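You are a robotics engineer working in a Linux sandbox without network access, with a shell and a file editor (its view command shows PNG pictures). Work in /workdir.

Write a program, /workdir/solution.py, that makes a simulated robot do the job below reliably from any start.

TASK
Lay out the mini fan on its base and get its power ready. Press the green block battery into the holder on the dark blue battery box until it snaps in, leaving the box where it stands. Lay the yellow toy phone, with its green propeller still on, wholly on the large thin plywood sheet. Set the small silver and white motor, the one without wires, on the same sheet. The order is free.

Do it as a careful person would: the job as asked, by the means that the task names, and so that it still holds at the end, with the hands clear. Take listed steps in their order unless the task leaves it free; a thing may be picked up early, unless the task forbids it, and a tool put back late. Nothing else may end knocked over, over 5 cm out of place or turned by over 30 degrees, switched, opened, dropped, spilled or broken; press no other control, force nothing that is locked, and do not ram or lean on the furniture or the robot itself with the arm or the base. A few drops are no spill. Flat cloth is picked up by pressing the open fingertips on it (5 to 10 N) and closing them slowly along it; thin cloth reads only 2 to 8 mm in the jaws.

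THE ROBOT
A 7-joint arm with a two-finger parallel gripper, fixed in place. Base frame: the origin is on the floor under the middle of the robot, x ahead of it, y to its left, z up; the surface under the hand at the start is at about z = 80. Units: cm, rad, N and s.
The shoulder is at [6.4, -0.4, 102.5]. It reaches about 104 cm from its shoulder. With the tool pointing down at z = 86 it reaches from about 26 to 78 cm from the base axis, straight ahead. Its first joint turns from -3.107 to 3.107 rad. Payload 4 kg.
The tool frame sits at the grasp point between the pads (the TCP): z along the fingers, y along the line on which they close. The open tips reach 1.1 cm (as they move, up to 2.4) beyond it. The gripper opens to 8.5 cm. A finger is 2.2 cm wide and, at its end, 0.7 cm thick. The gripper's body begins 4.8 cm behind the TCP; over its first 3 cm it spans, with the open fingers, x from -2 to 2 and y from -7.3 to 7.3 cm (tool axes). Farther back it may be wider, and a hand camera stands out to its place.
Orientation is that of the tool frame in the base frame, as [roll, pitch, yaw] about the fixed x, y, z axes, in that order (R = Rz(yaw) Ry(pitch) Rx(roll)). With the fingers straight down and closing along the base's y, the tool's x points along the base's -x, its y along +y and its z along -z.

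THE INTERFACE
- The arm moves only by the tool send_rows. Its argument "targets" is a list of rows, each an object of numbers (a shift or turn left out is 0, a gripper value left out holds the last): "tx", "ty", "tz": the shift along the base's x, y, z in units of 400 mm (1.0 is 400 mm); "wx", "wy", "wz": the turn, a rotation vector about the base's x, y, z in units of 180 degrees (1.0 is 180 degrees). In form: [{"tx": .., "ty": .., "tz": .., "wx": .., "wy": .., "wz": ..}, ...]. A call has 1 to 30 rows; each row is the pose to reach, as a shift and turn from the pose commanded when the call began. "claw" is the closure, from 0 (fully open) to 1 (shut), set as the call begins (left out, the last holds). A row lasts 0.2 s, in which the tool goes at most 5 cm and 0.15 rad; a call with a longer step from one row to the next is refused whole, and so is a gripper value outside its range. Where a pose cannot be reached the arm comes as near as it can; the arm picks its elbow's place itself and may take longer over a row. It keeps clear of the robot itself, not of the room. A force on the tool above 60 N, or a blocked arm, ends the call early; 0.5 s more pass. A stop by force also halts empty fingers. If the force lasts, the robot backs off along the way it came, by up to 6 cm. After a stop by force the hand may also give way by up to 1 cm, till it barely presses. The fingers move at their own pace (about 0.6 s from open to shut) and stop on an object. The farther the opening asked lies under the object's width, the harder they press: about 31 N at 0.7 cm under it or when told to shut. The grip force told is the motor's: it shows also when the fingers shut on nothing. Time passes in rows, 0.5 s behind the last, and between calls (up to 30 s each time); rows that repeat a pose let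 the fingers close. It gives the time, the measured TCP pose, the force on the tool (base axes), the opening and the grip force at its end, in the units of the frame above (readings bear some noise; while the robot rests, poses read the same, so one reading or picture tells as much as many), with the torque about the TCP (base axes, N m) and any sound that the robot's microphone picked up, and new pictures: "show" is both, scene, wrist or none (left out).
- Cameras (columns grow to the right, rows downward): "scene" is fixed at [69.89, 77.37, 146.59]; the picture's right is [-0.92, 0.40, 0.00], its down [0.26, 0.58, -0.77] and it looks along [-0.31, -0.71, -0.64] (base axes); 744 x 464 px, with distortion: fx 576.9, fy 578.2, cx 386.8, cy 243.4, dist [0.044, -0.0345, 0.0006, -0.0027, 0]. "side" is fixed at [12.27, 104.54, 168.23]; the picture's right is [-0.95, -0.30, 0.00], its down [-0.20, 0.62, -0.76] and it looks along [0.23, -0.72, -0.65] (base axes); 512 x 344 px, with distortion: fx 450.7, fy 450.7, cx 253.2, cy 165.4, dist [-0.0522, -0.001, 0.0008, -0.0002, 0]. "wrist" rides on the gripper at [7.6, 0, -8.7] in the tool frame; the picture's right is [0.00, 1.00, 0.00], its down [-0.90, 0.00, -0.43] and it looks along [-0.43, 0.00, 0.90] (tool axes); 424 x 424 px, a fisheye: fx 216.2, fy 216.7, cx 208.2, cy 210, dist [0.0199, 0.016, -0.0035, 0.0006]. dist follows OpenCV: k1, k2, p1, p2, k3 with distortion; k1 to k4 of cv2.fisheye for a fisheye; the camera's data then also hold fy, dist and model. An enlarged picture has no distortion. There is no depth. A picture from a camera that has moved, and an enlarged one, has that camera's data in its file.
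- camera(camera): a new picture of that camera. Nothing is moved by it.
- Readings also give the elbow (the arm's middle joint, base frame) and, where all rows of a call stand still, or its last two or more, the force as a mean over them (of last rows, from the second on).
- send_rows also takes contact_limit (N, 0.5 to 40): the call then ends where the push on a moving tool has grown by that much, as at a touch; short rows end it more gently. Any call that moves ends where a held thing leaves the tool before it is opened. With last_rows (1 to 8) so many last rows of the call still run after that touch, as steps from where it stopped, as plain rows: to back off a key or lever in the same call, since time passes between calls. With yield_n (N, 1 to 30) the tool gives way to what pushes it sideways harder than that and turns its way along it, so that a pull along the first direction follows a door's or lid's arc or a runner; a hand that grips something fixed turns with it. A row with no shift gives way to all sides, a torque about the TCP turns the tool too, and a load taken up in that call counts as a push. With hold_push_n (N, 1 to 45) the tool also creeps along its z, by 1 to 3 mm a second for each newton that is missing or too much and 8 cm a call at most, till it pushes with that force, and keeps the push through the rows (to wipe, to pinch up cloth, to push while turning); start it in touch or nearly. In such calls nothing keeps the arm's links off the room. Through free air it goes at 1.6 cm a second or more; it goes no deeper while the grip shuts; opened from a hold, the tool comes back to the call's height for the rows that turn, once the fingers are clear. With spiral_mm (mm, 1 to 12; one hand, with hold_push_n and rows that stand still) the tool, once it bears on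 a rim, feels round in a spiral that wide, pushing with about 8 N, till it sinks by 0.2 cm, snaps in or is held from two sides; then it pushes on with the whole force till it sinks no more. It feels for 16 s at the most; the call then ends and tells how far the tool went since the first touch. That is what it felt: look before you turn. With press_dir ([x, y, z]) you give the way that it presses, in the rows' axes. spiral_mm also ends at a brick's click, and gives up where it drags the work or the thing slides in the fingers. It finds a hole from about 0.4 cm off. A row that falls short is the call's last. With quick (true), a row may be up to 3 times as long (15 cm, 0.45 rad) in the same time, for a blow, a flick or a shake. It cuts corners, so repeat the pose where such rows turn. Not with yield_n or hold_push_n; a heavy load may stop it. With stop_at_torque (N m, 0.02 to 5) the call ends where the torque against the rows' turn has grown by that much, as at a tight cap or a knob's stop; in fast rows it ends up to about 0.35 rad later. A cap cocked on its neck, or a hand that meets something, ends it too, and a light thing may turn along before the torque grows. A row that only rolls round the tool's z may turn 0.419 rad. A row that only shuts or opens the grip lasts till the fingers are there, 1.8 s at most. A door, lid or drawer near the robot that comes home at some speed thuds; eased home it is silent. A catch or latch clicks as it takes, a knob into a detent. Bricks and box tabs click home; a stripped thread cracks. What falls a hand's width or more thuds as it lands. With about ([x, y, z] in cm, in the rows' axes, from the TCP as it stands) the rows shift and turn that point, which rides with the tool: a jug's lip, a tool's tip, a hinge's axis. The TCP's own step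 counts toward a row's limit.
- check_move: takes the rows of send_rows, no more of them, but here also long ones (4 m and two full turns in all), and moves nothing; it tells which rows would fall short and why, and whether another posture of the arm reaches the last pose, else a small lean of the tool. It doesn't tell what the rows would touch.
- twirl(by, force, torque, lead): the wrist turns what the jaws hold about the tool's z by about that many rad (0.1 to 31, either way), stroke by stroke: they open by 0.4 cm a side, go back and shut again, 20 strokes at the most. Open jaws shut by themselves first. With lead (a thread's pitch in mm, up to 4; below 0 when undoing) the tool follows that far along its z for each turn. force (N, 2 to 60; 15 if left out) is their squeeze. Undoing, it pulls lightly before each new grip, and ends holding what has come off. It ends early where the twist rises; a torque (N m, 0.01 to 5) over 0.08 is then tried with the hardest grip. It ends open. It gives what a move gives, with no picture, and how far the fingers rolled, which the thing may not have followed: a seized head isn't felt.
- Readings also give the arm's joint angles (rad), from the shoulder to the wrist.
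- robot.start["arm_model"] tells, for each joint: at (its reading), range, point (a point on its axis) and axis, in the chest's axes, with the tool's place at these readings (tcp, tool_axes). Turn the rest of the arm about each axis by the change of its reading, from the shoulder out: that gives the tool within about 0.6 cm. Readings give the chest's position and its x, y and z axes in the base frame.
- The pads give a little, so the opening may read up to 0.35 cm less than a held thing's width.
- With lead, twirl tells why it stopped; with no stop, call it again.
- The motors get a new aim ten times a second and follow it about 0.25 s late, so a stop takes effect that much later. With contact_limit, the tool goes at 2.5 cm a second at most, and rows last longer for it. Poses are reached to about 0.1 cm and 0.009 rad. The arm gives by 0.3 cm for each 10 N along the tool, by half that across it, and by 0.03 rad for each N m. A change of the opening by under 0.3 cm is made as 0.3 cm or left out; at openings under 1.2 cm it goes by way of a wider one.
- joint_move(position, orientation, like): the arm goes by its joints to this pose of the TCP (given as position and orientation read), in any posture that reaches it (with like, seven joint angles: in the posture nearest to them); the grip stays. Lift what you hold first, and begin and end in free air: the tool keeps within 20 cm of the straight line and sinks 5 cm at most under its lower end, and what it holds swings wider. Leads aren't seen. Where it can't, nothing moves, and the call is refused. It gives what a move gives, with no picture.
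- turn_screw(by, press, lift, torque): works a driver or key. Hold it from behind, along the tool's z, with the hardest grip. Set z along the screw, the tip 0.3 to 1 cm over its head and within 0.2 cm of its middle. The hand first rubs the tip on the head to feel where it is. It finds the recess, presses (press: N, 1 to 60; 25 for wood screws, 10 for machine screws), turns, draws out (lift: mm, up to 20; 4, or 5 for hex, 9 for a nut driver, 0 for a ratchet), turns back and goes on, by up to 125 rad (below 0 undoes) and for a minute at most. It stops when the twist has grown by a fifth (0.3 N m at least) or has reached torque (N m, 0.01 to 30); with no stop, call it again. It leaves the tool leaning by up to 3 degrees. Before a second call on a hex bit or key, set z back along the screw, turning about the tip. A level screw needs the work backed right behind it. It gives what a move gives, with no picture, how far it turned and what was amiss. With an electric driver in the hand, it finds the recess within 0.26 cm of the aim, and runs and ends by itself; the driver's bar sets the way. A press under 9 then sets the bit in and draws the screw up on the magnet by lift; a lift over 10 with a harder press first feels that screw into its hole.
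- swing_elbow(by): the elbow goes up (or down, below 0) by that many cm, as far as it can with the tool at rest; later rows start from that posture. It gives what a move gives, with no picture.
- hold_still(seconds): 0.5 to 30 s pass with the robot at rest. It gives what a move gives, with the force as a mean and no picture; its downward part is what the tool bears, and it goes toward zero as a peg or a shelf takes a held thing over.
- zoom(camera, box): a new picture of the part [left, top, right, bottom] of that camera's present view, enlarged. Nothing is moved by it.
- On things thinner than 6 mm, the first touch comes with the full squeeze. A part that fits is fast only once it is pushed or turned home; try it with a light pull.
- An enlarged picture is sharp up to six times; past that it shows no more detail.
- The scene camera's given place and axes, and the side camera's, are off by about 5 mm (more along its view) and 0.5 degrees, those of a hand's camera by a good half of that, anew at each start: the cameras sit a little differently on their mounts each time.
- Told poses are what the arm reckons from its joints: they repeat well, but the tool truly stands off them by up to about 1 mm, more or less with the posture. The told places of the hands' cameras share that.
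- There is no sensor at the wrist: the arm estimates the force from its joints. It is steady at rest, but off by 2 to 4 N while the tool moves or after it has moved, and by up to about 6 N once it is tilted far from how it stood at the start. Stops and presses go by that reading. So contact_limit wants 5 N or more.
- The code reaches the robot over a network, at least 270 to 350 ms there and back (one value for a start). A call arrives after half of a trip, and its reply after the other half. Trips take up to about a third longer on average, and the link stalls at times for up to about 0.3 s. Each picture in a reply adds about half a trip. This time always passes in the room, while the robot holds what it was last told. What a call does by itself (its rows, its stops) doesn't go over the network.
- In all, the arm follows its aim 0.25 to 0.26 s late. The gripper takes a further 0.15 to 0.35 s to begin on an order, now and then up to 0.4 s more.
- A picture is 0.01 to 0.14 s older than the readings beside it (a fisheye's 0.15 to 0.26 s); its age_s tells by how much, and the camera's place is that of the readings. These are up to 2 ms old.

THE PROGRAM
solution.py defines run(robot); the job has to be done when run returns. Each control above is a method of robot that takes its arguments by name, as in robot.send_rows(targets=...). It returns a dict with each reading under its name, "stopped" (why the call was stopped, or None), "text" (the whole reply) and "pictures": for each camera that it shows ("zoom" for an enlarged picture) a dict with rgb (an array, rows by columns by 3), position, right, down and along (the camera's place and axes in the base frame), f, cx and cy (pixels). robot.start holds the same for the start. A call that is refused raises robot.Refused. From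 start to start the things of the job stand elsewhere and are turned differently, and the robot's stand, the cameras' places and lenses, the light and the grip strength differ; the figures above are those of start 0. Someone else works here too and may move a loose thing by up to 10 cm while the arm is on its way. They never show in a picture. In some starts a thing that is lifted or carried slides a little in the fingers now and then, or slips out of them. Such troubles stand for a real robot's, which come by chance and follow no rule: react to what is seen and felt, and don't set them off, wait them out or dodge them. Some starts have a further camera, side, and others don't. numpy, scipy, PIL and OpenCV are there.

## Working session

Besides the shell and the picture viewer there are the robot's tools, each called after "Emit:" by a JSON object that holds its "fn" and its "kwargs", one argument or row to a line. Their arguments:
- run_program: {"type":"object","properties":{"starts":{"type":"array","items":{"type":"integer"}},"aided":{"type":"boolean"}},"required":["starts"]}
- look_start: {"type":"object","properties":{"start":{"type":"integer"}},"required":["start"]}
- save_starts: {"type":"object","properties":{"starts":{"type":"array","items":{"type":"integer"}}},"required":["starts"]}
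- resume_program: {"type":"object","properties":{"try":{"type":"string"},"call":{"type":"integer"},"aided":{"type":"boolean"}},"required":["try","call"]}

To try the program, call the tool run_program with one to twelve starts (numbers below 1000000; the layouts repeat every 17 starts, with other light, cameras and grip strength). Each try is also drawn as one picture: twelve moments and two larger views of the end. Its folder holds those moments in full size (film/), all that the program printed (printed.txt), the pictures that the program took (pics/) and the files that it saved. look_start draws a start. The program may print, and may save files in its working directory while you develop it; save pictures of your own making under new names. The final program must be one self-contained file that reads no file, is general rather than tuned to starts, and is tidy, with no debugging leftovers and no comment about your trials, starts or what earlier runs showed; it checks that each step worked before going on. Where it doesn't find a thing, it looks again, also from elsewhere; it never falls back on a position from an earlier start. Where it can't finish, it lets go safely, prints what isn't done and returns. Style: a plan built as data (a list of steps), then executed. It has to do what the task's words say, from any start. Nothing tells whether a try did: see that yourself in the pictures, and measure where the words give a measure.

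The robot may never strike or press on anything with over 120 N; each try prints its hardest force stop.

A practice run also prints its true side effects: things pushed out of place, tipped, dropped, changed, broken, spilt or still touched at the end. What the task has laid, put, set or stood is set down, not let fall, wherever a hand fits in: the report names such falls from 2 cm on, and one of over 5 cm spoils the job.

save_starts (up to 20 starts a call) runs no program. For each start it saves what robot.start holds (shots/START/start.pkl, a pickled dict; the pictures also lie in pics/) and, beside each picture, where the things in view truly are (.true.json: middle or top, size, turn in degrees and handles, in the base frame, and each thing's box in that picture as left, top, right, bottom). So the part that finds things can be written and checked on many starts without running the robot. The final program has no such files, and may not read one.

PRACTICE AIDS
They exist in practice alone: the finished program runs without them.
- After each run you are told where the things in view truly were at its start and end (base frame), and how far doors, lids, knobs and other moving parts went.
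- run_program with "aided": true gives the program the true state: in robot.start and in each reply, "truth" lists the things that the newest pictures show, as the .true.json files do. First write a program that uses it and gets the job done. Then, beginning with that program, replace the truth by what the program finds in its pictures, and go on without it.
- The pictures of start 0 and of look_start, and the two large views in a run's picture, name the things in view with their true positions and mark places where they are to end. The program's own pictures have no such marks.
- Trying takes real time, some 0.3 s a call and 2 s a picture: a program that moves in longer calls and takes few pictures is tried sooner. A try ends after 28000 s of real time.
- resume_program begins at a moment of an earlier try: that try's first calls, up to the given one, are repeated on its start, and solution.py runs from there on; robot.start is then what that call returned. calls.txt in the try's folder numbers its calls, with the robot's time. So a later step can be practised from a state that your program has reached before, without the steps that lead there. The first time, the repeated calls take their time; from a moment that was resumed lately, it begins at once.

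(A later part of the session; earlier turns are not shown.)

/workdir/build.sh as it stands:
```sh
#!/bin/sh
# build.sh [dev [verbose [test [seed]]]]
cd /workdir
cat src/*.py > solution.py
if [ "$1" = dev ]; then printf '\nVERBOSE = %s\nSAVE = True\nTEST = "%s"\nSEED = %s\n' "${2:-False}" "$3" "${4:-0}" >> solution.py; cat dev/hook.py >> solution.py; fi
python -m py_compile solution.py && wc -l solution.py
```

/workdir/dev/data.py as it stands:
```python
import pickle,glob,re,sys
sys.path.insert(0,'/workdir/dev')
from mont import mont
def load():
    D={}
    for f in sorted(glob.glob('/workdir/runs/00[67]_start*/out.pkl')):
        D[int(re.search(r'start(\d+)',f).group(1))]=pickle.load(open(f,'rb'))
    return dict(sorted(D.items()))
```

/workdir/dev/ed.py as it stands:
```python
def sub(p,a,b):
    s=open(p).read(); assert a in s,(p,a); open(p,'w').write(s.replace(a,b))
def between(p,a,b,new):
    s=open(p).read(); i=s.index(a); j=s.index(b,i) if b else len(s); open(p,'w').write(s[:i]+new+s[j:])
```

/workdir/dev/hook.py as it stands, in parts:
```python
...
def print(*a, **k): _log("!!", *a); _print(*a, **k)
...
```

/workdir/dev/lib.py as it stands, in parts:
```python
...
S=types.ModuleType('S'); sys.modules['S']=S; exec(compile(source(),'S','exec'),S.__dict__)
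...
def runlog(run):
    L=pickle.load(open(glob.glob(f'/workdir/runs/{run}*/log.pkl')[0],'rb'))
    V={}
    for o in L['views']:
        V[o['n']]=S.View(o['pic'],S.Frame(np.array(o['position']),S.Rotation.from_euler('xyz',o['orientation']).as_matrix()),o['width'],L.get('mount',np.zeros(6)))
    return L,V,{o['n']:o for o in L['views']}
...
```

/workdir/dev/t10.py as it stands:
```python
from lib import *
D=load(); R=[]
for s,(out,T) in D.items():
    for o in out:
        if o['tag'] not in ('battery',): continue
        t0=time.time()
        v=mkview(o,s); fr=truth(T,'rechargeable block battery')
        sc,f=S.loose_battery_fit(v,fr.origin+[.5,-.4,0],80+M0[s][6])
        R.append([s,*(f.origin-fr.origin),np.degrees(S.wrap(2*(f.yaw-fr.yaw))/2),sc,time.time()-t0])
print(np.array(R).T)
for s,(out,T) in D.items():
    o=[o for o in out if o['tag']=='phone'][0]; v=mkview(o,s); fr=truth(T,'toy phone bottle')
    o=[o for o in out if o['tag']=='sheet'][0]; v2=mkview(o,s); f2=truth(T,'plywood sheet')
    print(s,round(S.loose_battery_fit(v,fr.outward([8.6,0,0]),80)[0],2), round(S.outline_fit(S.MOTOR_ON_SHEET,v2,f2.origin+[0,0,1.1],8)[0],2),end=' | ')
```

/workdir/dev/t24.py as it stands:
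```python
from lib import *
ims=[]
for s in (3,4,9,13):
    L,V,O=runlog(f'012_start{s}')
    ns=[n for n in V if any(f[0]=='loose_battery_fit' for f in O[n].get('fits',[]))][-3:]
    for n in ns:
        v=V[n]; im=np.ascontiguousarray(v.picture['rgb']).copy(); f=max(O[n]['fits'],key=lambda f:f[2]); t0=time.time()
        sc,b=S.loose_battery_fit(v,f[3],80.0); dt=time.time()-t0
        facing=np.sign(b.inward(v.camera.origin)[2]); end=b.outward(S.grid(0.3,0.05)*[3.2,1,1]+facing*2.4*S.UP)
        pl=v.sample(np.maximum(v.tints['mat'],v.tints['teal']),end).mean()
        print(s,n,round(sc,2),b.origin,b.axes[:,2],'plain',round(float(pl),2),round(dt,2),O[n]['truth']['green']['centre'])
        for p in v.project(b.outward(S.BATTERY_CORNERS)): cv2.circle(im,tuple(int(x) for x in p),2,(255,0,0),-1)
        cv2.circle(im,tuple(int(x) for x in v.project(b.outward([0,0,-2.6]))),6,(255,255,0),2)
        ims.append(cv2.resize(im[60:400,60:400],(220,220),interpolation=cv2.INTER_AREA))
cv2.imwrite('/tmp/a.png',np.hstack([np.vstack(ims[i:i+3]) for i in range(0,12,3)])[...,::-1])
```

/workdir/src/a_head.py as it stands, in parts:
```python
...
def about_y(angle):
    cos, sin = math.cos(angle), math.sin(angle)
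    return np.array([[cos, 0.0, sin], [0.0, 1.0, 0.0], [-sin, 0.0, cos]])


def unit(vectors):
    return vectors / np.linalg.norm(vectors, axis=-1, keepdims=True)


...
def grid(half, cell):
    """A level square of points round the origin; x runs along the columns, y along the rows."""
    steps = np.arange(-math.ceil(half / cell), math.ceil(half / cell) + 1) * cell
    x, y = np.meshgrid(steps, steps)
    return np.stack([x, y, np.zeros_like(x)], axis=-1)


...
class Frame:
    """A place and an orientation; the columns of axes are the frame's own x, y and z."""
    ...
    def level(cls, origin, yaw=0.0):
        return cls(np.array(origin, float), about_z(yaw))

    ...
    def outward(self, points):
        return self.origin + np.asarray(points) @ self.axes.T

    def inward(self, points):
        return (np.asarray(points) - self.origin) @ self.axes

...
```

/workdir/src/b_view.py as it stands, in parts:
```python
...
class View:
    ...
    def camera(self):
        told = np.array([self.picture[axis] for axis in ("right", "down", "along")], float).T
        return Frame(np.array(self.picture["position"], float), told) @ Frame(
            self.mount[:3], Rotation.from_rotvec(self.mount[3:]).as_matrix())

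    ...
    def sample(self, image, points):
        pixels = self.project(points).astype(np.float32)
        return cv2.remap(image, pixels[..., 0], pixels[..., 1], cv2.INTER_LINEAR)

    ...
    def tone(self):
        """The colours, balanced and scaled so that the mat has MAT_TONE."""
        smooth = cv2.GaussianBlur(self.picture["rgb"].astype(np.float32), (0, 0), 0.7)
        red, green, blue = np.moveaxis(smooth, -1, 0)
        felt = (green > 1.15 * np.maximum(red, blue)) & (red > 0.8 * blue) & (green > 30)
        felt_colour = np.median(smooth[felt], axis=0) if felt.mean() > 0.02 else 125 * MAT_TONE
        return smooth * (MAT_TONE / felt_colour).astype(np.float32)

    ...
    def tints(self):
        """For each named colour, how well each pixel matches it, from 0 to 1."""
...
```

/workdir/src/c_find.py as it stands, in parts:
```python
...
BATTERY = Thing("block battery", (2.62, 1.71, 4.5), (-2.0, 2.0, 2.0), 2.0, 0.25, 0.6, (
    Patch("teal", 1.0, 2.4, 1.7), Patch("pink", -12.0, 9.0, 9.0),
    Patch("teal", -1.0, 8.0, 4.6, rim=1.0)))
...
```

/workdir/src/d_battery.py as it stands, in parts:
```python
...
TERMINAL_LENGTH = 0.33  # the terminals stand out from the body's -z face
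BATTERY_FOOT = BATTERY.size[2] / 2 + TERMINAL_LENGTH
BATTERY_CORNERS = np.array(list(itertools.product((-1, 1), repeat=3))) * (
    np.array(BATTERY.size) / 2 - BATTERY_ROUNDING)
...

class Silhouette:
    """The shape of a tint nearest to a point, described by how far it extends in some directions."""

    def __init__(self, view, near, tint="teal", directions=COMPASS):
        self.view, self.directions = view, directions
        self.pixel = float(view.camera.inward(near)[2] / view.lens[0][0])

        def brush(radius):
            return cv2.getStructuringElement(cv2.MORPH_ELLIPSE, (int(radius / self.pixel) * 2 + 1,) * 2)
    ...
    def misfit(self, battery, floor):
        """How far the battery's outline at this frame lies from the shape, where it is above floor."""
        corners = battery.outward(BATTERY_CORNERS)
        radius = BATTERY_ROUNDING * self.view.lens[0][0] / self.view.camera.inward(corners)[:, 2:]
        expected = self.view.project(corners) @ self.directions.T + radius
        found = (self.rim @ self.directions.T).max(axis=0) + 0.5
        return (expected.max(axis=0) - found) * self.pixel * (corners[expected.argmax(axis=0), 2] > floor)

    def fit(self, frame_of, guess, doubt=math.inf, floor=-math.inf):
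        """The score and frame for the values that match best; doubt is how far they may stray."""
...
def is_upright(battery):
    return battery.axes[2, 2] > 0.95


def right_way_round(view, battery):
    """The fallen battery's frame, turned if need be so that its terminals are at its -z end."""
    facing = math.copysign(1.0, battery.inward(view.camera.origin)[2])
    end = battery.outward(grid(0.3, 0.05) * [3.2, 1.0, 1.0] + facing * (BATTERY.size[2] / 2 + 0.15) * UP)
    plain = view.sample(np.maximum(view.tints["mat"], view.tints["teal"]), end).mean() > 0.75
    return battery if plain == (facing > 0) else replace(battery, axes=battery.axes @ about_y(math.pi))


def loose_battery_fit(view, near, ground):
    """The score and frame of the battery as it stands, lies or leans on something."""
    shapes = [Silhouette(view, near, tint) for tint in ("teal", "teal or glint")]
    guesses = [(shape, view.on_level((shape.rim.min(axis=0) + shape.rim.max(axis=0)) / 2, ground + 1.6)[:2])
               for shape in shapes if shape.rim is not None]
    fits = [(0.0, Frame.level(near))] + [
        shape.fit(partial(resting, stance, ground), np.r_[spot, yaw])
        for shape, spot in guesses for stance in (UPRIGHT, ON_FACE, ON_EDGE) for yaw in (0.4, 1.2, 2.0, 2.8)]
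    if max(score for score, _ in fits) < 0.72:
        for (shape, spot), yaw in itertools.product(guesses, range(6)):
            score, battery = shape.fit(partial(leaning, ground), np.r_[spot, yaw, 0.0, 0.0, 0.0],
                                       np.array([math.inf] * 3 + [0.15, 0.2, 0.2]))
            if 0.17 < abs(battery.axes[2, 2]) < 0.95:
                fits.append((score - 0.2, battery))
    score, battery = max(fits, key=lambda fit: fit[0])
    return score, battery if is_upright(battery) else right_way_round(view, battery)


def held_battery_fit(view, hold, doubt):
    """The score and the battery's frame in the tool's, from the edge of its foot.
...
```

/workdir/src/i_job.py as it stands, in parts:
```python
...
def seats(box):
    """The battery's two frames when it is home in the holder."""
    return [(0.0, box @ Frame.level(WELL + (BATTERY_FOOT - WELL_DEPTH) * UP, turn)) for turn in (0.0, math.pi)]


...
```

```bash
cd /workdir && python - <<'EOF'
import sys; sys.path.insert(0,'dev')
from ed import *
p='src/d_battery.py'
sub(p,'''        corners = battery.outward(BATTERY_CORNERS)
''','''        corners = battery.outward(teal_corners(battery.inward(self.view.camera.origin)))
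''')
sub(p,'''class Silhouette:''','''def teal_corners(eye):
    """The corners that bound the teal outline, seen from a point; the terminals' face is black."""
    facing = unit(eye - BATTERY_CORNERS) * np.sign(BATTERY_CORNERS)
    black = (BATTERY_CORNERS[:, 2] < 0) & (facing[:, 2] > 0) & (facing[:, :2].max(axis=1) < 0.12)
    return BATTERY_CORNERS[~black]


class Silhouette:''')
between(p,'    fits = [(0.0, Frame.level(near))] + [','    if max(score for','''    fits = [(0.0, Frame.level(near))] + [
        shape.fit(partial(resting, stance, ground), np.r_[spot, yaw])
        for shape, spot in guesses for stance in (UPRIGHT, ON_FACE, ON_EDGE) for yaw in np.arange(8) * math.pi / 4]
''')
sub(p,'< 0.72:','< 0.75:')
EOF
cd dev && python t24.py && python t10.py && cat > t26.py <<'EOF'
from lib import *
for run in sorted(glob.glob('/workdir/runs/01[02]*')):
    L,V,O=runlog(run.split('/')[-1]); line=run[-11:]
    for n in V:
        for f in O[n].get('fits',[]):
            v=V[n]; tr=np.array(O[n]['truth']['green']['centre'])
            if f[0]=='held_battery_fit':
                sc,h=S.held_battery_fit(v,S.Frame(f[3],f[4]),(.5,.3,.3)); line+=f' | held {f[2]:.2f}>{sc:.2f} {h.origin-f[3]}'
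            if f[0]=='loose_battery_fit' and n<35:
                sc,b=S.loose_battery_fit(v,f[3],L['table']); line+=f' | {f[2]:.2f}>{sc:.2f} {(b.origin-tr)[:2]}'
            if f[1]=='battery box' and 35<n<150 and run.split('/')[-1].startswith('010') and O[n]['width']>3:
                (_,seat),_=S.seats(S.Frame(f[3],f[4])); sc,b=S.Silhouette(V[n],seat.origin).fit(seat.moved,np.zeros(3),.3,floor=seat.origin[2])
                line+=f' | seat {f[2]:.2f} {sc:.2f} {b.origin-seat.origin}'
    print(line)
EOF
python t26.py
```

```text
3 41 0.92 [51.18  6.97 80.86] [-1.    0.08  0.  ] plain 0.38 0.4 [51.3, 6.9, 80.8]
3 43 0.94 [51.17  6.94 80.86] [-1.    0.08  0.  ] plain 1.0 0.38 [51.3, 6.9, 80.8]
3 45 0.92 [51.15  7.   80.86] [-1.    0.08  0.  ] plain 0.33 0.38 [51.3, 6.9, 80.8]
4 41 0.82 [50.76  6.94 80.86] [-1.   -0.08  0.  ] plain 0.15 0.4 [50.7, 6.9, 81.9]
4 43 0.71 [50.82  6.99 82.23] [0.86 0.05 0.51] plain 0.99 0.69 [50.7, 6.9, 81.9]
4 45 0.77 [50.73  6.82 80.86] [-1.   -0.03  0.  ] plain 0.23 0.37 [50.7, 6.9, 81.9]
9 55 0.9 [45.89 13.31 80.86] [-0.99  0.16  0.  ] plain 0.4 0.4 [46.0, 13.2, 80.8]
9 57 0.89 [45.89 13.33 80.86] [-0.99  0.15  0.  ] plain 0.4 0.42 [46.0, 13.2, 80.8]
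9 59 0.9 [45.9  13.29 80.86] [-0.99  0.15  0.  ] plain 0.37 0.38 [46.0, 13.2, 80.8]
13 41 0.87 [44.73  7.81 80.86] [-1.    0.05  0.  ] plain 0.45 0.37 [44.9, 7.8, 80.8]
13 43 0.94 [44.7   7.81 80.86] [-1.    0.04  0.  ] plain 0.39 0.36 [44.9, 7.8, 80.8]
13 45 0.88 [44.7   7.83 80.86] [-1.    0.03  0.  ] plain 0.96 0.41 [44.9, 7.8, 80.8]
[[ 1.    1.    2.    2.    5.    5.    6.    6.    7.    7.    8.    8.   10.   10.   12.   12.   14.   14.   15.   15.  ]
 [ 0.01  0.03 -0.04  0.02 -0.02 -0.06 -0.01 -0.   -0.09 -0.07 -0.02 -0.   -0.04 -0.03  0.   -0.01 -0.06 -0.02 -0.   -0.01]
 [-0.    0.02  0.01  0.01  0.1   0.07 -0.03  0.03 -0.09 -0.03 -0.06 -0.   -0.06 -0.03  0.   -0.02  0.09  0.1   0.04  0.03]
 [ 0.17  0.17  0.17  0.17  0.16  0.16  0.16  0.16  0.29  0.29  0.27  0.27  0.27  0.27  0.17  0.17  0.14  0.14  0.2   0.2 ]
 [-0.21 -0.01  0.39  0.23  0.49 -0.08 -0.   -0.    0.16  0.07 -0.59 -0.52  0.37 -0.16  0.25  0.42  0.35  0.34  0.16  0.32]
 [ 0.98  0.98  0.95  0.94  0.95  0.96  0.97  0.96  0.97  0.97  0.96  0.93  0.97  0.96  0.98  0.96  0.97  0.95  0.96  0.95]
 [ 0.41  0.35  0.33  0.3   0.32  0.32  0.33  0.35  0.34  0.33  0.38  0.32  0.37  0.34  0.32  0.34  0.38  0.33  0.33  0.34]]
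1 0.28 0.31 | 2 0.3 0.31 | 5 0.29 0.24 | 6 0.28 0.26 | 7 0.29 0.39 | 8 0.3 0.32 | 10 0.29 0.22 | 12 0.28 0.39 | 14 0.3 0.27 | 15 0.3 0.2 | /010_start0 | 0.95>0.96 [-0.02  0.04] | 0.96>0.97 [-0.01  0.03] | 0.96>0.97 [-0.03  0.04] | held 0.99>0.99 [-0.03 -0.    0.05] | held 0.99>0.99 [-0.05  0.01  0.07] | seat 0.50 0.98 [ 0.02 -0.03  0.08] | seat 0.54 0.98 [0.06 0.13 0.53]
010_start10
/010_start6 | 0.97>0.97 [-0.08 -0.01] | 0.97>0.97 [-0.02  0.03] | 0.57>0.97 [-0.01  0.03] | held 0.99>0.99 [-0.03  0.    0.02] | held 0.98>0.99 [ 0.02 -0.   -0.08] | seat 0.46 0.99 [-0.03 -0.09  0.36]
/010_start8 | 0.97>0.98 [ 0.02 -0.03] | 0.97>0.95 [ 0.01 -0.02] | 0.97>0.97 [ 0.01 -0.05] | held 0.99>0.99 [-0.07  0.    0.11] | held 0.98>0.98 [-0.09 -0.    0.18] | seat 0.52 0.98 [0.02 0.04 0.19]
012_start13 | 0.94>0.96 [-0.02  0.04] | 0.94>0.97 [-0.08  0.07] | 0.94>0.96 [-0.03  0.04] | held 0.99>0.98 [-0.02  0.    0.02]
/012_start3 | 0.96>0.98 [-0.    0.05] | 0.95>0.97 [-0.02  0.07] | 0.96>0.98 [0.   0.07] | held 0.99>0.99 [-0.03 -0.    0.03]
/012_start4 | 0.92>0.94 [ 0.04 -0.  ] | 0.92>0.96 [-0.01  0.  ] | 0.93>0.95 [ 0.01 -0.02] | held 0.99>0.99 [-0.03 -0.    0.01]
/012_start9 | 0.94>0.97 [0.01 0.02] | 0.92>0.93 [-0.02  0.05] | 0.94>0.95 [0.01 0.05] | held 0.99>0.99 [-0.02  0.    0.01] | held 0.99>0.99 [-0.02  0.    0.01]
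```

```bash
cd /workdir && python - <<'EOF'
import sys; sys.path.insert(0,'dev')
from ed import *
p='src/d_battery.py'
sub(p,'< 0.75:','< 0.85:'); sub(p,'score - 0.2, battery','score - 0.12, battery')
EOF
cd dev && cat > t27.py <<'EOF'
from lib import *
np.set_printoptions(precision=1)
for s in (3,4,9,13):
    L,V,O=runlog(f'012_start{s}')
    for n in [n for n in V if any(f[0]=='loose_battery_fit' for f in O[n].get('fits',[]))][-4:]:
        v=V[n]; f=max(O[n]['fits'],key=lambda f:f[2]); sc,b=S.loose_battery_fit(v,f[3],80.0)
        side=np.sign(b.inward(v.camera.origin)[1]); x,z=np.meshgrid(np.linspace(-1.1,1.1,45),np.linspace(-2.1,2.1,84))
        P=b.outward(np.stack([x,np.full_like(x,side*.855),z],-1)); r=v.sample(v.tone[...,0],P); r=r/np.median(r)
        ink=1-v.sample(v.tints['teal'],P)
        print(s,n,round(sc,2),S.is_upright(b),(ink.reshape(14,-1).mean(1)*100).round().astype(int),'moment',round(float((ink*z).sum()/ink.sum()),2),round(float((ink*z).mean()),3))
EOF
python t27.py
```

```text
3 27 0.98 True [ 8 14 15 18 33  4 42 52 49 16  9 68  1  0] moment 0.09 0.022
3 41 0.92 False [ 0 10  4 30 28  0 28 41 43 20  1 63  2  0] moment 0.18 0.035
3 43 0.94 False [ 0  9  8 26 27  0 29 41 41 16  1 59  1  0] moment 0.15 0.028
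3 45 0.92 False [ 0 10  4 32 30  0 28 41 42 20  1 63  2  0] moment 0.17 0.034
4 27 0.95 True [ 9 16 29 23 45  4 43 53 50 18  9 74  2  0] moment 0.02 0.004
4 41 0.84 False [ 0  0  0  0  0 38 16 26 46 31 15 21 10  7] moment 0.51 0.076
4 43 0.79 False [ 3 12 18 26 38  3 40 50 47  2 32 39  0  0] moment 0.0 0.001
4 45 0.77 False [16  0  0  0  0  0 23 24 31 47 16 19 14 22] moment 0.59 0.09
9 43 0.94 True [ 6 18 30 28 49  5 43 53 50 20  8 73  2  0] moment -0.01 -0.003
9 55 0.9 False [ 0 13 11 36 42  0 32 45 47 22  1 73  3  0] moment 0.12 0.028
9 57 0.89 False [ 1 12 13 32 39  0 31 44 44 19  1 69  2  0] moment 0.1 0.022
9 59 0.9 False [ 0 13  9 39 42  0 31 44 46 24  1 70  5  0] moment 0.12 0.029
13 27 0.97 True [ 7 16  9 29 36  1 37 49 46 20  5 68  1  0] moment 0.09 0.02
13 41 0.87 False [ 0 11  2 41 34  2 25 41 43 26  0 61  8  0] moment 0.16 0.033
13 43 0.94 False [ 0 11 10 31 35  0 30 42 43 16  1 63  1  0] moment 0.11 0.022
13 45 0.88 False [ 0 11 10 32 35  0 30 42 43 16  1 62  1  0] moment 0.1 0.02
```

```bash
cd /workdir && python - <<'EOF'
import sys; sys.path.insert(0,'dev')
from ed import *
p='src/d_battery.py'
between(p,'def right_way_round','def loose_battery_fit','''def right_way_round(view, battery):
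    """The fallen battery's frame, turned if need be so that its terminals are at its -z end.

    Its large print lies in the other half, and just past the other end there is nothing but mat.
    """
    _, face, end = np.sign(battery.inward(view.camera.origin)) * BATTERY.size / 2
    strip = grid(0.1, 0.02)[..., [0, 2, 1]] * [9.5, 0.0, 1.0]

    def plain(y, z):
        return view.sample(view.tints["teal"] + view.tints["mat"], battery.outward(strip + [0.0, y, z])).mean()

    by_print = sum(plain(face, -z) - plain(face, z) for z in LARGE_PRINT)
    by_end = np.sign(end) * (plain(0.0, 1.07 * end) - 0.7)
    return battery if by_print + by_end > 0 else replace(battery, axes=battery.axes @ about_y(math.pi))


''')
sub(p,'BATTERY_FOOT =','LARGE_PRINT = (0.45, 1.35)  # where along z the boldest lines of the label run\nBATTERY_FOOT =')
EOF
cd dev && python t24.py; cd ..; ./build.sh dev False "drop only soft" 1
```

```text
3 41 0.92 [51.18  6.97 80.86] [-1.    0.08  0.  ] plain 0.38 0.37 [51.3, 6.9, 80.8]
3 43 0.94 [51.17  6.94 80.86] [-1.    0.08  0.  ] plain 1.0 0.34 [51.3, 6.9, 80.8]
3 45 0.92 [51.15  7.   80.86] [-1.    0.08  0.  ] plain 0.33 0.34 [51.3, 6.9, 80.8]
4 41 0.84 [51.1   7.03 81.78] [-0.97 -0.09 -0.24] plain 0.15 0.58 [50.7, 6.9, 81.9]
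4 43 0.79 [50.82  6.99 82.23] [0.86 0.05 0.51] plain 0.99 0.71 [50.7, 6.9, 81.9]
4 45 0.77 [50.73  6.82 80.86] [-1.   -0.03  0.  ] plain 0.23 0.53 [50.7, 6.9, 81.9]
9 55 0.9 [45.89 13.31 80.86] [-0.99  0.16  0.  ] plain 0.4 0.38 [46.0, 13.2, 80.8]
9 57 0.89 [45.89 13.33 80.86] [-0.99  0.15  0.  ] plain 0.4 0.44 [46.0, 13.2, 80.8]
9 59 0.9 [45.9  13.29 80.86] [-0.99  0.15  0.  ] plain 0.37 0.4 [46.0, 13.2, 80.8]
13 41 0.87 [44.73  7.81 80.86] [-1.    0.05  0.  ] plain 0.45 0.4 [44.9, 7.8, 80.8]
13 43 0.94 [44.7   7.81 80.86] [-1.    0.04  0.  ] plain 0.39 0.37 [44.9, 7.8, 80.8]
13 45 0.88 [44.7   7.83 80.86] [-1.    0.03  0.  ] plain 0.96 0.38 [44.9, 7.8, 80.8]
1392 solution.py
```

Emit:
{"fn": "run_program", "kwargs": {
  "starts": [4,9,10,16],
  "aided": true
}}

```text
start 4: the program ran to its end; ended at 194 s after 103 calls; force stops 0; side effects: none; picture: runs/013_start4/film.png
truly, at the start (base frame, cm): battery box middle [61.6, 6.9, 81.3], turned 130.0 degrees; toy phone bottle middle [51.8, 29.7, 81.0], turned 87.0 degrees; plywood sheet middle [26.3, 53.7, 80.3], turned -53.0 degrees; spare motor middle [37.0, 20.8, 80.8], turned -90.0 degrees; stalked bottle cap middle [52.1, 23.6, 81.0], turned 89.0 degrees; ringed propeller middle [51.9, 21.6, 81.6], turned -90.0 degrees; rechargeable block battery middle [39.0, 8.0, 82.4], turned -90.0 degrees; notched wooden stick middle [59.8, 29.9, 80.9], turned -90.0 degrees; wired motor middle [52.5, 7.7, 80.8], turned 90.0 degrees
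truly, at the end (base frame, cm): battery box middle [61.7, 6.9, 81.3], turned 129.0 degrees; toy phone bottle middle [51.8, 29.7, 81.0], turned 87.0 degrees; plywood sheet middle [26.3, 53.7, 80.3], turned -53.0 degrees; spare motor middle [37.0, 20.8, 80.8], turned -90.0 degrees; bottle top middle [82.2, 25.3, 113.5], turned -90.0 degrees; bottle top middle [82.2, 29.3, 113.5], turned -90.0 degrees; ringed propeller middle [51.9, 21.6, 81.6], turned -90.0 degrees; stalked bottle cap middle [52.1, 23.6, 81.0], turned 89.0 degrees; ringed propeller middle [82.7, 27.3, 105.4], turned -90.0 degrees; push-on toy wheel middle [82.2, 18.6, 105.5], turned -90.0 degrees; push-on toy wheel middle [82.2, 14.6, 105.5], turned -90.0 degrees; notched wooden stick middle [59.8, 29.9, 80.9], turned -90.0 degrees; bottle top middle [86.2, 25.3, 113.5], turned -90.0 degrees; bottle top middle [86.2, 29.3, 113.5], turned -90.0 degrees; wired motor shaft middle [52.8, 9.9, 80.7], turned to 0.0 degrees (shut 0.0, open 360.0); steel axle middle [85.7, 16.8, 113.0], turned -92.0 degrees
truly, parts that move: middle second parts cabinet drawer slides from 0 (shut) to 125 (open) mm: 0 at the start, 0 to 0 on the way, 0 at the end; battery box switch slides from 0 (shut) to 8 (open) mm: -0 at the start, -0 to -0 on the way, -0 at the end; red push-in terminal turns from 0 (shut) to 90 (open) degrees: 0 at the start, 0 to 0 on the way, 0 at the end; black push-in terminal turns from 0 (shut) to 90 (open) degrees: 0 at the start, 0 to 0 on the way, 0 at the end; white spare motor shaft turns from 0 (shut) to 360 (open) degrees: -0 at the start, -0 to -0 on the way, -0 at the end; wired motor shaft turns from 0 (shut) to 360 (open) degrees: 0 at the start, 0 to 0 on the way, 0 at the end; bottom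 second parts cabinet drawer slides from 0 (shut) to 125 (open) mm: 0 at the start, 0 to 0 on the way, 0 at the end
Setback in 'put the battery into the holder': the block battery slipped out of the fingers

start 9: the program ran to its end; ended at 192 s after 96 calls; force stops 0; side effects: none; picture: runs/013_start9/film.png
truly, at the start (base frame, cm): battery box middle [72.7, 4.6, 81.3], turned 79.0 degrees; toy phone bottle middle [61.8, 34.7, 81.0], turned 87.0 degrees; plywood sheet middle [44.6, 44.8, 80.3], turned 29.0 degrees; spare motor middle [47.0, 25.8, 80.8], turned -90.0 degrees; rechargeable block battery middle [49.0, 13.0, 82.4], turned -90.0 degrees; white motor lead middle [61.4, 9.7, 80.9]; wired motor middle [62.5, 12.7, 80.8], turned 90.0 degrees; ringed propeller middle [61.9, 26.6, 81.6], turned -90.0 degrees; blue motor lead middle [63.3, 9.4, 80.9]; stalked bottle cap middle [62.1, 28.6, 81.0], turned 89.0 degrees; wood offcut middle [58.0, -9.0, 80.5], turned -75.0 degrees; sawn pine block middle [65.0, -3.5, 81.0], turned 5.0 degrees; battery box switch middle [74.0, 4.3, 83.0], slid to -0.0 (shut 0.0, open 0.8); notched wooden stick middle [69.8, 34.9, 80.9], turned -90.0 degrees; red push-in terminal middle [76.0, 4.8, 80.9], turned to -0.0 degrees (shut 0.0, open 90.0); black push-in terminal middle [75.6, 3.1, 80.9], turned to 0.0 degrees (shut 0.0, open 90.0)
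truly, at the end (base frame, cm): battery box middle [72.7, 4.5, 81.3], turned 79.0 degrees; toy phone bottle middle [61.8, 34.7, 81.0], turned 87.0 degrees; plywood sheet middle [44.6, 44.8, 80.3], turned 29.0 degrees; spare motor middle [47.0, 25.8, 80.8], turned -90.0 degrees; ringed propeller middle [61.9, 26.6, 81.6], turned -90.0 degrees; stalked bottle cap middle [62.1, 28.6, 81.0], turned 89.0 degrees; wired motor middle [62.5, 12.7, 80.8], turned 90.0 degrees; white motor lead middle [61.4, 9.7, 80.9]; blue motor lead middle [63.3, 9.4, 80.9]; notched wooden stick middle [69.8, 34.9, 80.9], turned -90.0 degrees; blue motor lead end middle [64.2, 6.3, 80.1], turned 174.0 degrees; rechargeable block battery middle [71.6, 4.8, 83.8], turned 79.0 degrees; bottle top middle [92.2, 30.3, 113.5], turned -90.0 degrees; bottle top middle [92.2, 34.3, 113.5], turned -90.0 degrees; ringed propeller middle [92.7, 32.3, 105.4], turned -90.0 degrees; battery box switch middle [74.0, 4.3, 83.0], slid to -0.0 (shut 0.0, open 0.8)
truly, parts that move: battery box switch slides from 0 (shut) to 8 (open) mm: -0 at the start, -0 to -0 on the way, -0 at the end; red push-in terminal turns from 0 (shut) to 90 (open) degrees: -0 at the start, -0 to -0 on the way, 0 at the end; black push-in terminal turns from 0 (shut) to 90 (open) degrees: 0 at the start, 0 to 0 on the way, 0 at the end; wired motor shaft turns from 0 (shut) to 360 (open) degrees: 0 at the start, 0 to 0 on the way, 0 at the end; middle third parts cabinet drawer slides from 0 (shut) to 125 (open) mm: 0 at the start, 0 to 0 on the way, 0 at the end
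Setback in 'put the battery into the holder': the block battery slipped out of the fingers

start 10: the program ran to its end; ended at 318 s after 171 calls; force stops 0; side effects: none; picture: runs/013_start10/film.png
truly, at the start (base frame, cm): battery box middle [84.7, -8.0, 81.3], turned -176.0 degrees; toy phone bottle middle [61.8, 24.7, 81.0], turned 87.0 degrees; plywood sheet middle [45.5, 50.5, 80.3], turned 27.0 degrees; spare motor middle [47.0, 15.8, 80.8], turned -90.0 degrees
truly, at the end (base frame, cm): battery box middle [84.8, -8.0, 81.3], turned -177.0 degrees; toy phone bottle middle [61.8, 24.7, 81.0], turned 87.0 degrees; plywood sheet middle [45.5, 50.5, 80.3], turned 27.0 degrees; spare motor middle [47.0, 15.8, 80.8], turned -90.0 degrees; stalked bottle cap middle [62.1, 18.6, 81.0], turned 89.0 degrees; ringed propeller middle [61.9, 16.7, 81.6], turned -90.0 degrees; notched wooden stick middle [69.8, 24.9, 80.9], turned -90.0 degrees; wired motor middle [62.5, 2.7, 80.8], turned 90.0 degrees; bottle top middle [92.1, 24.4, 113.5], turned -90.0 degrees; bottle top middle [92.1, 20.4, 113.5], turned -90.0 degrees; ringed propeller middle [92.6, 22.4, 105.4], turned -90.0 degrees; blue motor lead middle [63.3, -0.6, 80.9]; push-on toy wheel middle [92.1, 13.7, 105.5], turned -90.0 degrees; push-on toy wheel middle [92.1, 9.7, 105.5], turned -90.0 degrees; middle second parts cabinet drawer middle [96.5, 22.4, 114.7], slid to 0.0 (shut 0.0, open 12.5); bottom second parts cabinet drawer middle [96.5, 22.4, 107.0], slid to 0.0 (shut 0.0, open 12.5)
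truly, parts that move: middle second parts cabinet drawer slides from 0 (shut) to 125 (open) mm: 0 at the start, 0 to 0 on the way, 0 at the end; battery box switch slides from 0 (shut) to 8 (open) mm: -0 at the start, -0 to -0 on the way, -0 at the end; bottom right parts cabinet drawer slides from 0 (shut) to 125 (open) mm: 0 at the start, 0 to 0 on the way, 0 at the end; middle right parts cabinet drawer slides from 0 (shut) to 125 (open) mm: 0 at the start, 0 to 0 on the way, 0 at the end; red push-in terminal turns from 0 (shut) to 90 (open) degrees: 0 at the start, 0 to 0 on the way, 0 at the end; black push-in terminal turns from 0 (shut) to 90 (open) degrees: 0 at the start, 0 to 0 on the way, 0 at the end; white spare motor shaft turns from 0 (shut) to 360 (open) degrees: -0 at the start, -0 to -0 on the way, -0 at the end; bottom third parts cabinet drawer slides from 0 (shut) to 125 (open) mm: 0 at the start, 0 to 0 on the way, 0 at the end
Setback in 'put the battery into the holder': the block battery slipped out of the fingers
Setback in 'put the battery into the holder': no grasp is within reach
Setback in 'put the battery into the holder': the battery did not find the holder
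Setback in 'put the battery into the holder': the battery did not find the holder

start 16: the program ran to its end; ended at 549 s after 261 calls; force stops 0; side effects: battery tipped; picture: runs/013_start16/film.png
truly, at the start (base frame, cm): battery box middle [62.9, 1.3, 81.3], turned 55.0 degrees; toy phone bottle middle [51.8, 24.7, 81.0], turned 87.0 degrees; plywood sheet middle [22.9, 41.5, 80.3], turned -90.0 degrees; spare motor middle [37.0, 15.8, 80.8], turned -90.0 degrees; ringed propeller middle [51.9, 16.6, 81.6], turned -90.0 degrees; stalked bottle cap middle [52.1, 18.6, 81.0], turned 89.0 degrees; rechargeable block battery middle [39.0, 3.0, 82.4], turned -90.0 degrees; notched wooden stick middle [59.8, 24.9, 80.9], turned -90.0 degrees; wired motor middle [52.5, 2.7, 80.8], turned 90.0 degrees; bottle top middle [82.2, 24.3, 113.5], turned -90.0 degrees; bottle top middle [82.2, 20.3, 113.5], turned -90.0 degrees; battery box switch middle [64.0, 0.6, 83.0], slid to -0.0 (shut 0.0, open 0.8); ringed propeller middle [82.7, 22.3, 105.4], turned -90.0 degrees; push-on toy wheel middle [82.2, 13.6, 105.5], turned -90.0 degrees
truly, at the end (base frame, cm): battery box middle [62.9, 1.3, 81.3], turned 55.0 degrees; toy phone bottle middle [51.8, 24.7, 81.0], turned 87.0 degrees; plywood sheet middle [22.9, 41.5, 80.3], turned -90.0 degrees; spare motor middle [37.0, 15.8, 80.8], turned -90.0 degrees; bottle top middle [82.2, 24.3, 113.5], turned -90.0 degrees; bottle top middle [82.2, 20.3, 113.5], turned -90.0 degrees; stalked bottle cap middle [52.1, 18.6, 81.0], turned 89.0 degrees; ringed propeller middle [82.7, 22.3, 105.4], turned -90.0 degrees; ringed propeller middle [51.9, 16.6, 81.6], turned -90.0 degrees; notched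 wooden stick middle [59.8, 24.9, 80.9], turned -90.0 degrees; push-on toy wheel middle [82.2, 13.6, 105.5], turned -90.0 degrees; bottle top middle [86.2, 24.3, 113.5], turned -90.0 degrees; push-on toy wheel middle [82.2, 9.6, 105.5], turned -90.0 degrees; bottle top middle [86.2, 20.3, 113.5], turned -90.0 degrees; middle second parts cabinet drawer middle [86.5, 22.3, 114.7], slid to 0.0 (shut 0.0, open 12.5); bottom second parts cabinet drawer middle [86.5, 22.3, 107.0], slid to 0.0 (shut 0.0, open 12.5)
truly, parts that move: battery box switch slides from 0 (shut) to 8 (open) mm: -0 at the start, -0 to -0 on the way, -0 at the end; black push-in terminal turns from 0 (shut) to 90 (open) degrees: 0 at the start, 0 to 0 on the way, 0 at the end; middle right parts cabinet drawer slides from 0 (shut) to 125 (open) mm: 0 at the start, 0 to 0 on the way, 0 at the end; bottom right parts cabinet drawer slides from 0 (shut) to 125 (open) mm: 0 at the start, 0 to 0 on the way, 0 at the end; red push-in terminal turns from 0 (shut) to 90 (open) degrees: -0 at the start, -0 to -0 on the way, -0 at the end; middle second parts cabinet drawer slides from 0 (shut) to 125 (open) mm: 0 at the start, 0 to 0 on the way, 0 at the end; bottom second parts cabinet drawer slides from 0 (shut) to 125 (open) mm: 0 at the start, 0 to 0 on the way, 0 at the end; white spare motor shaft turns from 0 (shut) to 360 (open) degrees: -0 at the start, -0 to -0 on the way, -0 at the end
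Setback in 'put the battery into the holder': the block battery slipped out of the fingers
Setback in 'put the battery into the holder': the block battery does not keep its place
Setback in 'put the battery into the holder': the block battery does not keep its place
Setback in 'put the battery into the holder': the block battery does not keep its place
Setback in 'put the battery into the holder': the block battery does not keep its place
Setback in 'put the battery into the holder': the block battery does not keep its place
Setback in 'put the battery into the holder': the block battery does not keep its place
Setback in 'put the battery into the holder': the block battery does not keep its place
Setback in 'put the battery into the holder': the block battery does not keep its place
Setback in 'put the battery into the holder': the block battery does not keep its place
Setback in 'put the battery into the holder': the block battery does not keep its place
Setback in 'put the battery into the holder': the block battery does not keep its place
Not done: put the battery into the holder
Not done: press the battery until it snaps in
```

```bash
cd /workdir && for s in 4 10; do echo "== $s"; awk -F'[][ ]+' '$2>=33' runs/013_start$s/log.txt | grep -v 'seat fit 0.0' | cut -c1-130; done; echo == 16; awk -F'[][ ]+' '$2>=33 && $2<80' runs/013_start16/log.txt | grep -v 'seat fit 0.0'| cut -c1-130
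```

```text
== 4
[ 34  72] DROP at 0.56
[ 35  74] !! Setback in 'put the battery into the holder': the block battery slipped out of the fingers
[ 39  78] fit battery box 0.64 [61.6, 6.9, 82.6] 2.26 err [-0.04, -0.03] yaw -0.6 tilt 0
[ 41  81] fit battery 0.71 [50.4, 7.4, 80.9] LYING err [-0.0, 0.06] yaw 66.0 tilt 69
[ 44  89] fit battery 0.77 [51.0, 7.6, 81.6] LYING err [0.55, 0.29] yaw -39.0 tilt 69
[ 47  96] fit battery 0.71 [52.2, 7.9, 83.3] LYING err [1.78, 0.56] yaw 68.2 tilt 69
[ 49 100] fit battery 0.85 [50.6, 7.3, 82.0] LYING err [0.16, 0.04] yaw -33.1 tilt 69
[ 51 104] fit battery 0.86 [50.5, 7.3, 81.9] LYING err [0.1, 0.0] yaw -35.2 tilt 69
[ 53 106] fit battery 0.85 [50.5, 7.3, 81.9] LYING err [0.05, 0.05] yaw -33.4 tilt 69
[ 56 112]   felt -0.0 z 83.9 F [0.0, 1.0, -2.0] 
[ 57 114] PICKED block battery [51.77, 8.02, 83.94] head -2.64 lean 0.5 w 2.96 F 41.4
[ 57 114] goal [41.82, -1.42, 84.69] head -1.7 lean -0.72
[ 61 124]   felt 0.93 z 84.72 F [1.0, 1.0, -1.0] stop
[ 66 133] fit battery box 0.64 [61.6, 6.9, 82.6] 2.26 err [-0.0, -0.03] yaw -0.6 tilt 0
[ 68 136] fit battery 0.94 [42.0, -0.0, 82.6] upright err [-0.01, -0.02] yaw 0.1 tilt 0
[ 70 140] fit battery 0.94 [42.0, -0.0, 82.6] upright err [-0.02, -0.04] yaw -0.3 tilt 0
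[ 72 142] fit battery 0.95 [41.9, -0.0, 82.6] upright err [-0.06, -0.03] yaw -0.2 tilt 0
[ 75 148]   felt -0.01 z 84.75 F [0.0, -0.0, -2.0] 
[ 76 149] PICKED block battery [41.98, -0.05, 84.78] head -1.89 lean -0.0 w 2.59 F 41.2
[ 77 149] held 0.99 [-0.02, -0.03, 0.0] err [-0.05, -0.05] yaw -0.0 tilt 0 dz 0.01
[ 77 149] goal [60.74, 6.12, 86.15] head -2.45 lean -0.0
[ 80 154] fit battery box 0.62 [61.6, 6.9, 82.6] 2.26 err [-0.03, -0.01] yaw -0.6 tilt 0
[ 81 154] held 0.99 [-0.02, 0.04, 0.1] err [-0.03, -0.03] yaw 0.4 tilt 0 dz -0.04
[ 81 154] goal [60.69, 6.19, 86.25] head -2.45 lean -0.0
[ 83 156] held 0.99 [-0.01, -0.02, -0.04] err [-0.01, -0.11] yaw 0.4 tilt 0 dz -0.1
[ 83 156] goal [60.71, 6.18, 86.21] head -2.45 lean -0.0
[ 85 161]   felt 0.97 z 86.67 F [0.0, 1.0, -1.0] stop
[ 85 161] pushed False 0.46
[ 90 168] fit battery box 0.59 [61.7, 6.9, 82.6] 2.26 err [-0.04, 0.02] yaw 0.3 tilt 0
[ 90 168]   seat fit 0.98 [0.09, 0.07, 0.88]
[ 92 170] fit battery box 0.59 [61.7, 6.9, 82.6] 2.25 err [-0.04, -0.0] yaw 0.1 tilt 0
[ 96 179]   felt 0.97 z 89.07 F [-0.0, 0.0, -1.0] stop
[ 97 182]    rows 10 [60.78, 6.21, 88.57] F [-3.0, -0.0, 14.0] w 0.0 snap 
[ 97 182]   felt 0.86 z 88.57 F [-3.0, -0.0, 14.0] 
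[ 97 182] pushed True -0.04
[101 186] fit battery box 0.58 [61.6, 6.9, 82.6] 2.26 err [-0.07, 0.03] yaw 0.3 tilt 0
[101 186]   seat fit 0.99 [0.1, 0.09, 0.35]
[103 193] end; real 199
== 10
[ 34  76] DROP at 0.67
[ 35  78] !! Setback in 'put the battery into the holder': the block battery slipped out of the fingers
[ 40  90] fit battery box 0.66 [84.6, -8.1, 82.7] -3.07 err [-0.1, -0.05] yaw 0.4 tilt 0
[ 42  94] fit battery 0.94 [70.4, -7.9, 81.0] LYING err [-0.12, -0.23] yaw 30.0 tilt 90
[ 44  97] fit battery 0.91 [70.3, -7.9, 81.0] LYING err [-0.19, -0.25] yaw 30.0 tilt 90
[ 46  99] fit battery 0.73 [69.6, -8.6, 81.3] LYING err [-0.9, -0.92] yaw -76.7 tilt 90
[ 46  99] !! Setback in 'put the battery into the holder': no grasp is within reach
[ 51 108] fit battery box 0.66 [84.6, -8.1, 82.7] -3.06 err [-0.13, -0.06] yaw 0.5 tilt 0
[ 53 112] fit battery 0.96 [70.3, -7.9, 81.0] LYING err [-0.15, -0.21] yaw 30.0 tilt 90
[ 56 122] fit battery 0.96 [70.4, -8.0, 81.0] LYING err [-0.14, -0.28] yaw 30.0 tilt 90
[ 58 124] fit battery 0.97 [70.4, -8.0, 81.0] LYING err [-0.13, -0.28] yaw 30.0 tilt 90
[ 61 130]   felt -0.01 z 82.8 F [-2.0, 0.0, -1.0] 
[ 62 132] PICKED block battery [69.18, -10.03, 82.8] head -2.1 lean -0.8 w 2.58 F 32.9
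[ 62 132] goal [41.5, 1.35, 85.05] head -1.57 lean 0.77
[ 66 142]   felt 0.88 z 85.03 F [1.0, 3.0, 3.0] stop
[ 71 151] fit battery box 0.69 [84.6, -8.1, 82.7] -3.07 err [-0.05, -0.08] yaw 0.4 tilt 0
[ 73 155] fit battery 0.95 [41.4, -0.7, 82.7] upright err [0.0, -0.06] yaw 0.3 tilt 0
[ 76 162] fit battery 0.97 [41.5, -0.6, 82.7] upright err [0.07, -0.03] yaw -0.2 tilt 0
[ 78 164] fit battery 0.95 [41.5, -0.6, 82.7] upright err [0.12, -0.03] yaw -0.3 tilt 0
[ 81 171]   felt -0.03 z 85.0 F [0.0, 3.0, 2.0] 
[ 82 172] PICKED block battery [42.46, -0.59, 85.02] head 3.14 lean 0.65 w 1.73 F 32.4
[ 83 172] held 0.99 [-0.06, 0.03, 0.04] err [0.05, -0.11] yaw -0.3 tilt 1 dz 0.1
[ 83 172] goal [83.73, -9.33, 86.39] head 0.08 lean 0.65
[ 87 180] fit battery box 0.63 [84.6, -8.1, 82.7] -3.06 err [-0.1, -0.05] yaw 0.5 tilt 0
[ 88 180] held 0.99 [-0.01, -0.04, -0.02] err [-0.12, -0.04] yaw -0.4 tilt 1 dz 0.07
[ 88 180] goal [83.68, -9.27, 86.37] head 0.08 lean 0.65
[ 90 183] held 0.98 [0.09, 0.05, 0.07] err [-0.08, 0.03] yaw -0.6 tilt 1 dz 0.05
[ 90 183] goal [83.72, -9.31, 86.48] head 0.08 lean 0.65
[ 92 189]   felt 1.18 z 87.15 F [-0.0, 2.0, 4.0] stop
[ 92 189] pushed False 0.67
[ 97 195] fit battery box 0.64 [84.7, -8.1, 82.7] -3.08 err [-0.12, -0.15] yaw 0.4 tilt 0
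[ 97 195]   seat fit 0.98 [-0.38, 0.01, 1.34]
[ 99 198] fit battery 0.83 [84.8, -9.2, 85.0] LYING err [-0.02, -0.02] yaw 1.9 tilt 1
[ 99 198] fit battery 0.89 [84.4, -9.2, 85.3] upright err [-0.38, -0.04] yaw -0.6 tilt 1
[101 202] fit battery 0.83 [84.7, -9.2, 85.1] LYING err [-0.14, -0.03] yaw 0.0 tilt 1
[101 202] fit battery 0.87 [84.4, -9.2, 85.3] upright err [-0.41, -0.05] yaw -0.7 tilt 1
[103 204] fit battery 0.85 [84.7, -9.2, 85.0] LYING err [-0.11, -0.02] yaw 0.5 tilt 1
[103 204] fit battery 0.86 [84.4, -9.3, 85.3] upright err [-0.4, -0.05] yaw -0.3 tilt 1
[106 211]   felt -0.06 z 87.57 F [-1.0, 2.0, 0.0] 
[107 213] PICKED block battery [83.44, -9.31, 87.69] head 0.08 lean 0.65 w 1.73 F 33.1
[108 213] held 0.95 [0.12, 0.06, -0.09] err [-0.55, 0.01] yaw -0.5 tilt 1 dz 0.3
[108 213] goal [83.94, -9.4, 86.46] head 0.06 lean 0.65
[111 216] fit battery box 0.63 [84.7, -8.1, 82.7] -3.09 err [-0.13, -0.12] yaw 0.0 tilt 0
[112 216] held 0.97 [-0.08, -0.08, -0.04] err [-0.63, -0.03] yaw -0.2 tilt 1 dz 0.38
[112 216] goal [83.87, -9.29, 86.38] head 0.05 lean 0.65
[114 219] held 0.97 [0.06, 0.05, 0.13] err [-0.54, 0.02] yaw -0.2 tilt 1 dz 0.36
[114 219] goal [83.84, -9.34, 86.53] head 0.05 lean 0.65
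[116 224]   felt 1.89 z 87.91 F [-0.0, 1.0, 1.0] stop
[116 224] pushed False 1.38
[116 224] !! Setback in 'put the battery into the holder': the battery did not find the holder
[120 231]   felt 0.82 z 87.61 F [-1.0, -0.0, 1.0] stop
[127 241] fit battery box 0.64 [84.7, -8.1, 82.7] -3.09 err [-0.15, -0.14] yaw 0.0 tilt 0
[127 241]   seat fit 0.97 [-0.48, 0.06, 1.43]
[129 244] fit battery 0.59 [85.2, -9.1, 84.7] LYING err [0.41, 0.11] yaw 8.3 tilt 0
[129 244] fit battery 0.9 [84.4, -9.2, 85.3] upright err [-0.41, -0.02] yaw 0.4 tilt 0
[131 246] fit battery 0.76 [84.5, -9.1, 85.1] LYING err [-0.29, 0.06] yaw 4.1 tilt 0
[131 246] fit battery 0.84 [84.4, -9.2, 85.3] upright err [-0.44, -0.03] yaw 0.2 tilt 0
[133 249] fit battery 0.75 [84.5, -9.1, 85.2] LYING err [-0.3, 0.06] yaw 4.7 tilt 0
[133 249] fit battery 0.86 [84.4, -9.2, 85.3] upright err [-0.42, -0.04] yaw 0.3 tilt 0
[136 257]   felt 0.1 z 87.73 F [0.0, 0.0, 1.0] 
[137 259] PICKED block battery [83.43, -9.31, 87.72] head 0.09 lean 0.65 w 1.67 F 33.0
[138 259] held 0.96 [0.09, 0.03, -0.07] err [-0.54, 0.0] yaw 0.2 tilt 0 dz 0.3
[138 259] goal [83.88, -9.36, 86.49] head 0.05 lean 0.65
[141 263] fit battery box 0.63 [84.6, -8.1, 82.7] -3.09 err [-0.19, -0.11] yaw -0.3 tilt 0
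[142 263] held 0.97 [-0.04, -0.02, 0.03] err [-0.48, -0.08] yaw -0.0 tilt 0 dz 0.32
[142 263] goal [83.78, -9.31, 86.49] head 0.05 lean 0.65
[144 266] held 0.99 [0.13, -0.03, 0.19] err [-0.44, -0.01] yaw 0.6 tilt 0 dz 0.21
[144 266] goal [83.77, -9.29, 86.72] head 0.05 lean 0.65
[146 272]   felt 1.41 z 87.62 F [-2.0, -0.0, 1.0] stop
[146 272] pushed False 0.9
[146 272] !! Setback in 'put the battery into the holder': the battery did not find the holder
[150 279]   felt 0.77 z 87.59 F [-1.0, 0.0, 2.0] stop
[157 288] fit battery box 0.64 [84.7, -8.1, 82.7] -3.09 err [-0.15, -0.13] yaw 0.1 tilt 0
[157 288]   seat fit 0.98 [-0.42, 0.09, 1.36]
[159 291] fit battery box 0.64 [84.7, -8.1, 82.7] -3.09 err [-0.15, -0.09] yaw 0.0 tilt 0
[159 291]   seat fit 0.97 [-0.24, 0.1, 1.21]
[161 293] fit battery box 0.64 [84.6, -8.1, 82.7] -3.09 err [-0.17, -0.09] yaw 0.0 tilt 0
[165 303]   felt 0.86 z 89.28 F [-2.0, 0.0, 1.0] stop
[166 306]   felt 1.15 z 89.18 F [-3.0, 1.0, 12.0] 
[167 309]    rows 11 [83.32, -9.42, 88.74] F [-8.0, 2.0, 23.0] w 0.0 snap 
[167 309]   felt 1.07 z 88.74 F [-8.0, 2.0, 23.0] 
[167 309] pushed True -0.19
[171 318] end; real 329
== 16
[ 34  71] DROP at 0.13
[ 35  73] !! Setback in 'put the battery into the holder': the block battery slipped out of the fingers
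[ 39  79] fit battery box 0.67 [63.0, 1.4, 82.6] 0.96 err [0.11, 0.08] yaw -0.2 tilt 0
[ 41  82] fit battery 0.82 [41.8, -1.4, 81.3] LYING err [0.04, -0.02] yaw 61.0 tilt 90
[ 43  87] fit battery 0.95 [41.8, -1.5, 81.3] LYING err [-0.04, -0.09] yaw 60.2 tilt 90
[ 45  89] fit battery 0.98 [41.8, -1.5, 81.3] LYING err [-0.01, -0.09] yaw 60.1 tilt 90
[ 49  98] fit battery 0.91 [41.8, -1.5, 81.3] LYING err [-0.02, -0.06] yaw 59.3 tilt 90
[ 52 106] fit battery 0.96 [41.8, -1.5, 81.3] LYING err [0.02, -0.12] yaw 60.2 tilt 90
[ 54 108] fit battery 0.97 [41.8, -1.5, 81.3] LYING err [-0.02, -0.09] yaw 59.8 tilt 90
[ 58 116] fit battery 0.93 [41.8, -1.4, 81.3] LYING err [-0.05, -0.02] yaw 59.9 tilt 90
[ 58 116] !! Setback in 'put the battery into the holder': the block battery does not keep its place
[ 62 124] fit battery box 0.69 [63.0, 1.4, 82.6] 0.96 err [0.06, 0.09] yaw -0.1 tilt 0
[ 64 127] fit battery 0.93 [41.8, -1.5, 81.3] LYING err [-0.02, -0.09] yaw 60.2 tilt 90
[ 67 134] fit battery 0.96 [41.8, -1.5, 81.3] LYING err [-0.01, -0.11] yaw 60.1 tilt 90
[ 70 142] fit battery 0.94 [41.8, -1.4, 81.3] LYING err [-0.04, -0.03] yaw 59.9 tilt 90
[ 73 150] fit battery 0.95 [41.8, -1.5, 81.3] LYING err [-0.01, -0.1] yaw 59.9 tilt 90
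[ 76 158] fit battery 0.94 [41.8, -1.4, 81.3] LYING err [-0.01, -0.03] yaw 59.4 tilt 90
[ 76 158] !! Setback in 'put the battery into the holder': the block battery does not keep its place
```

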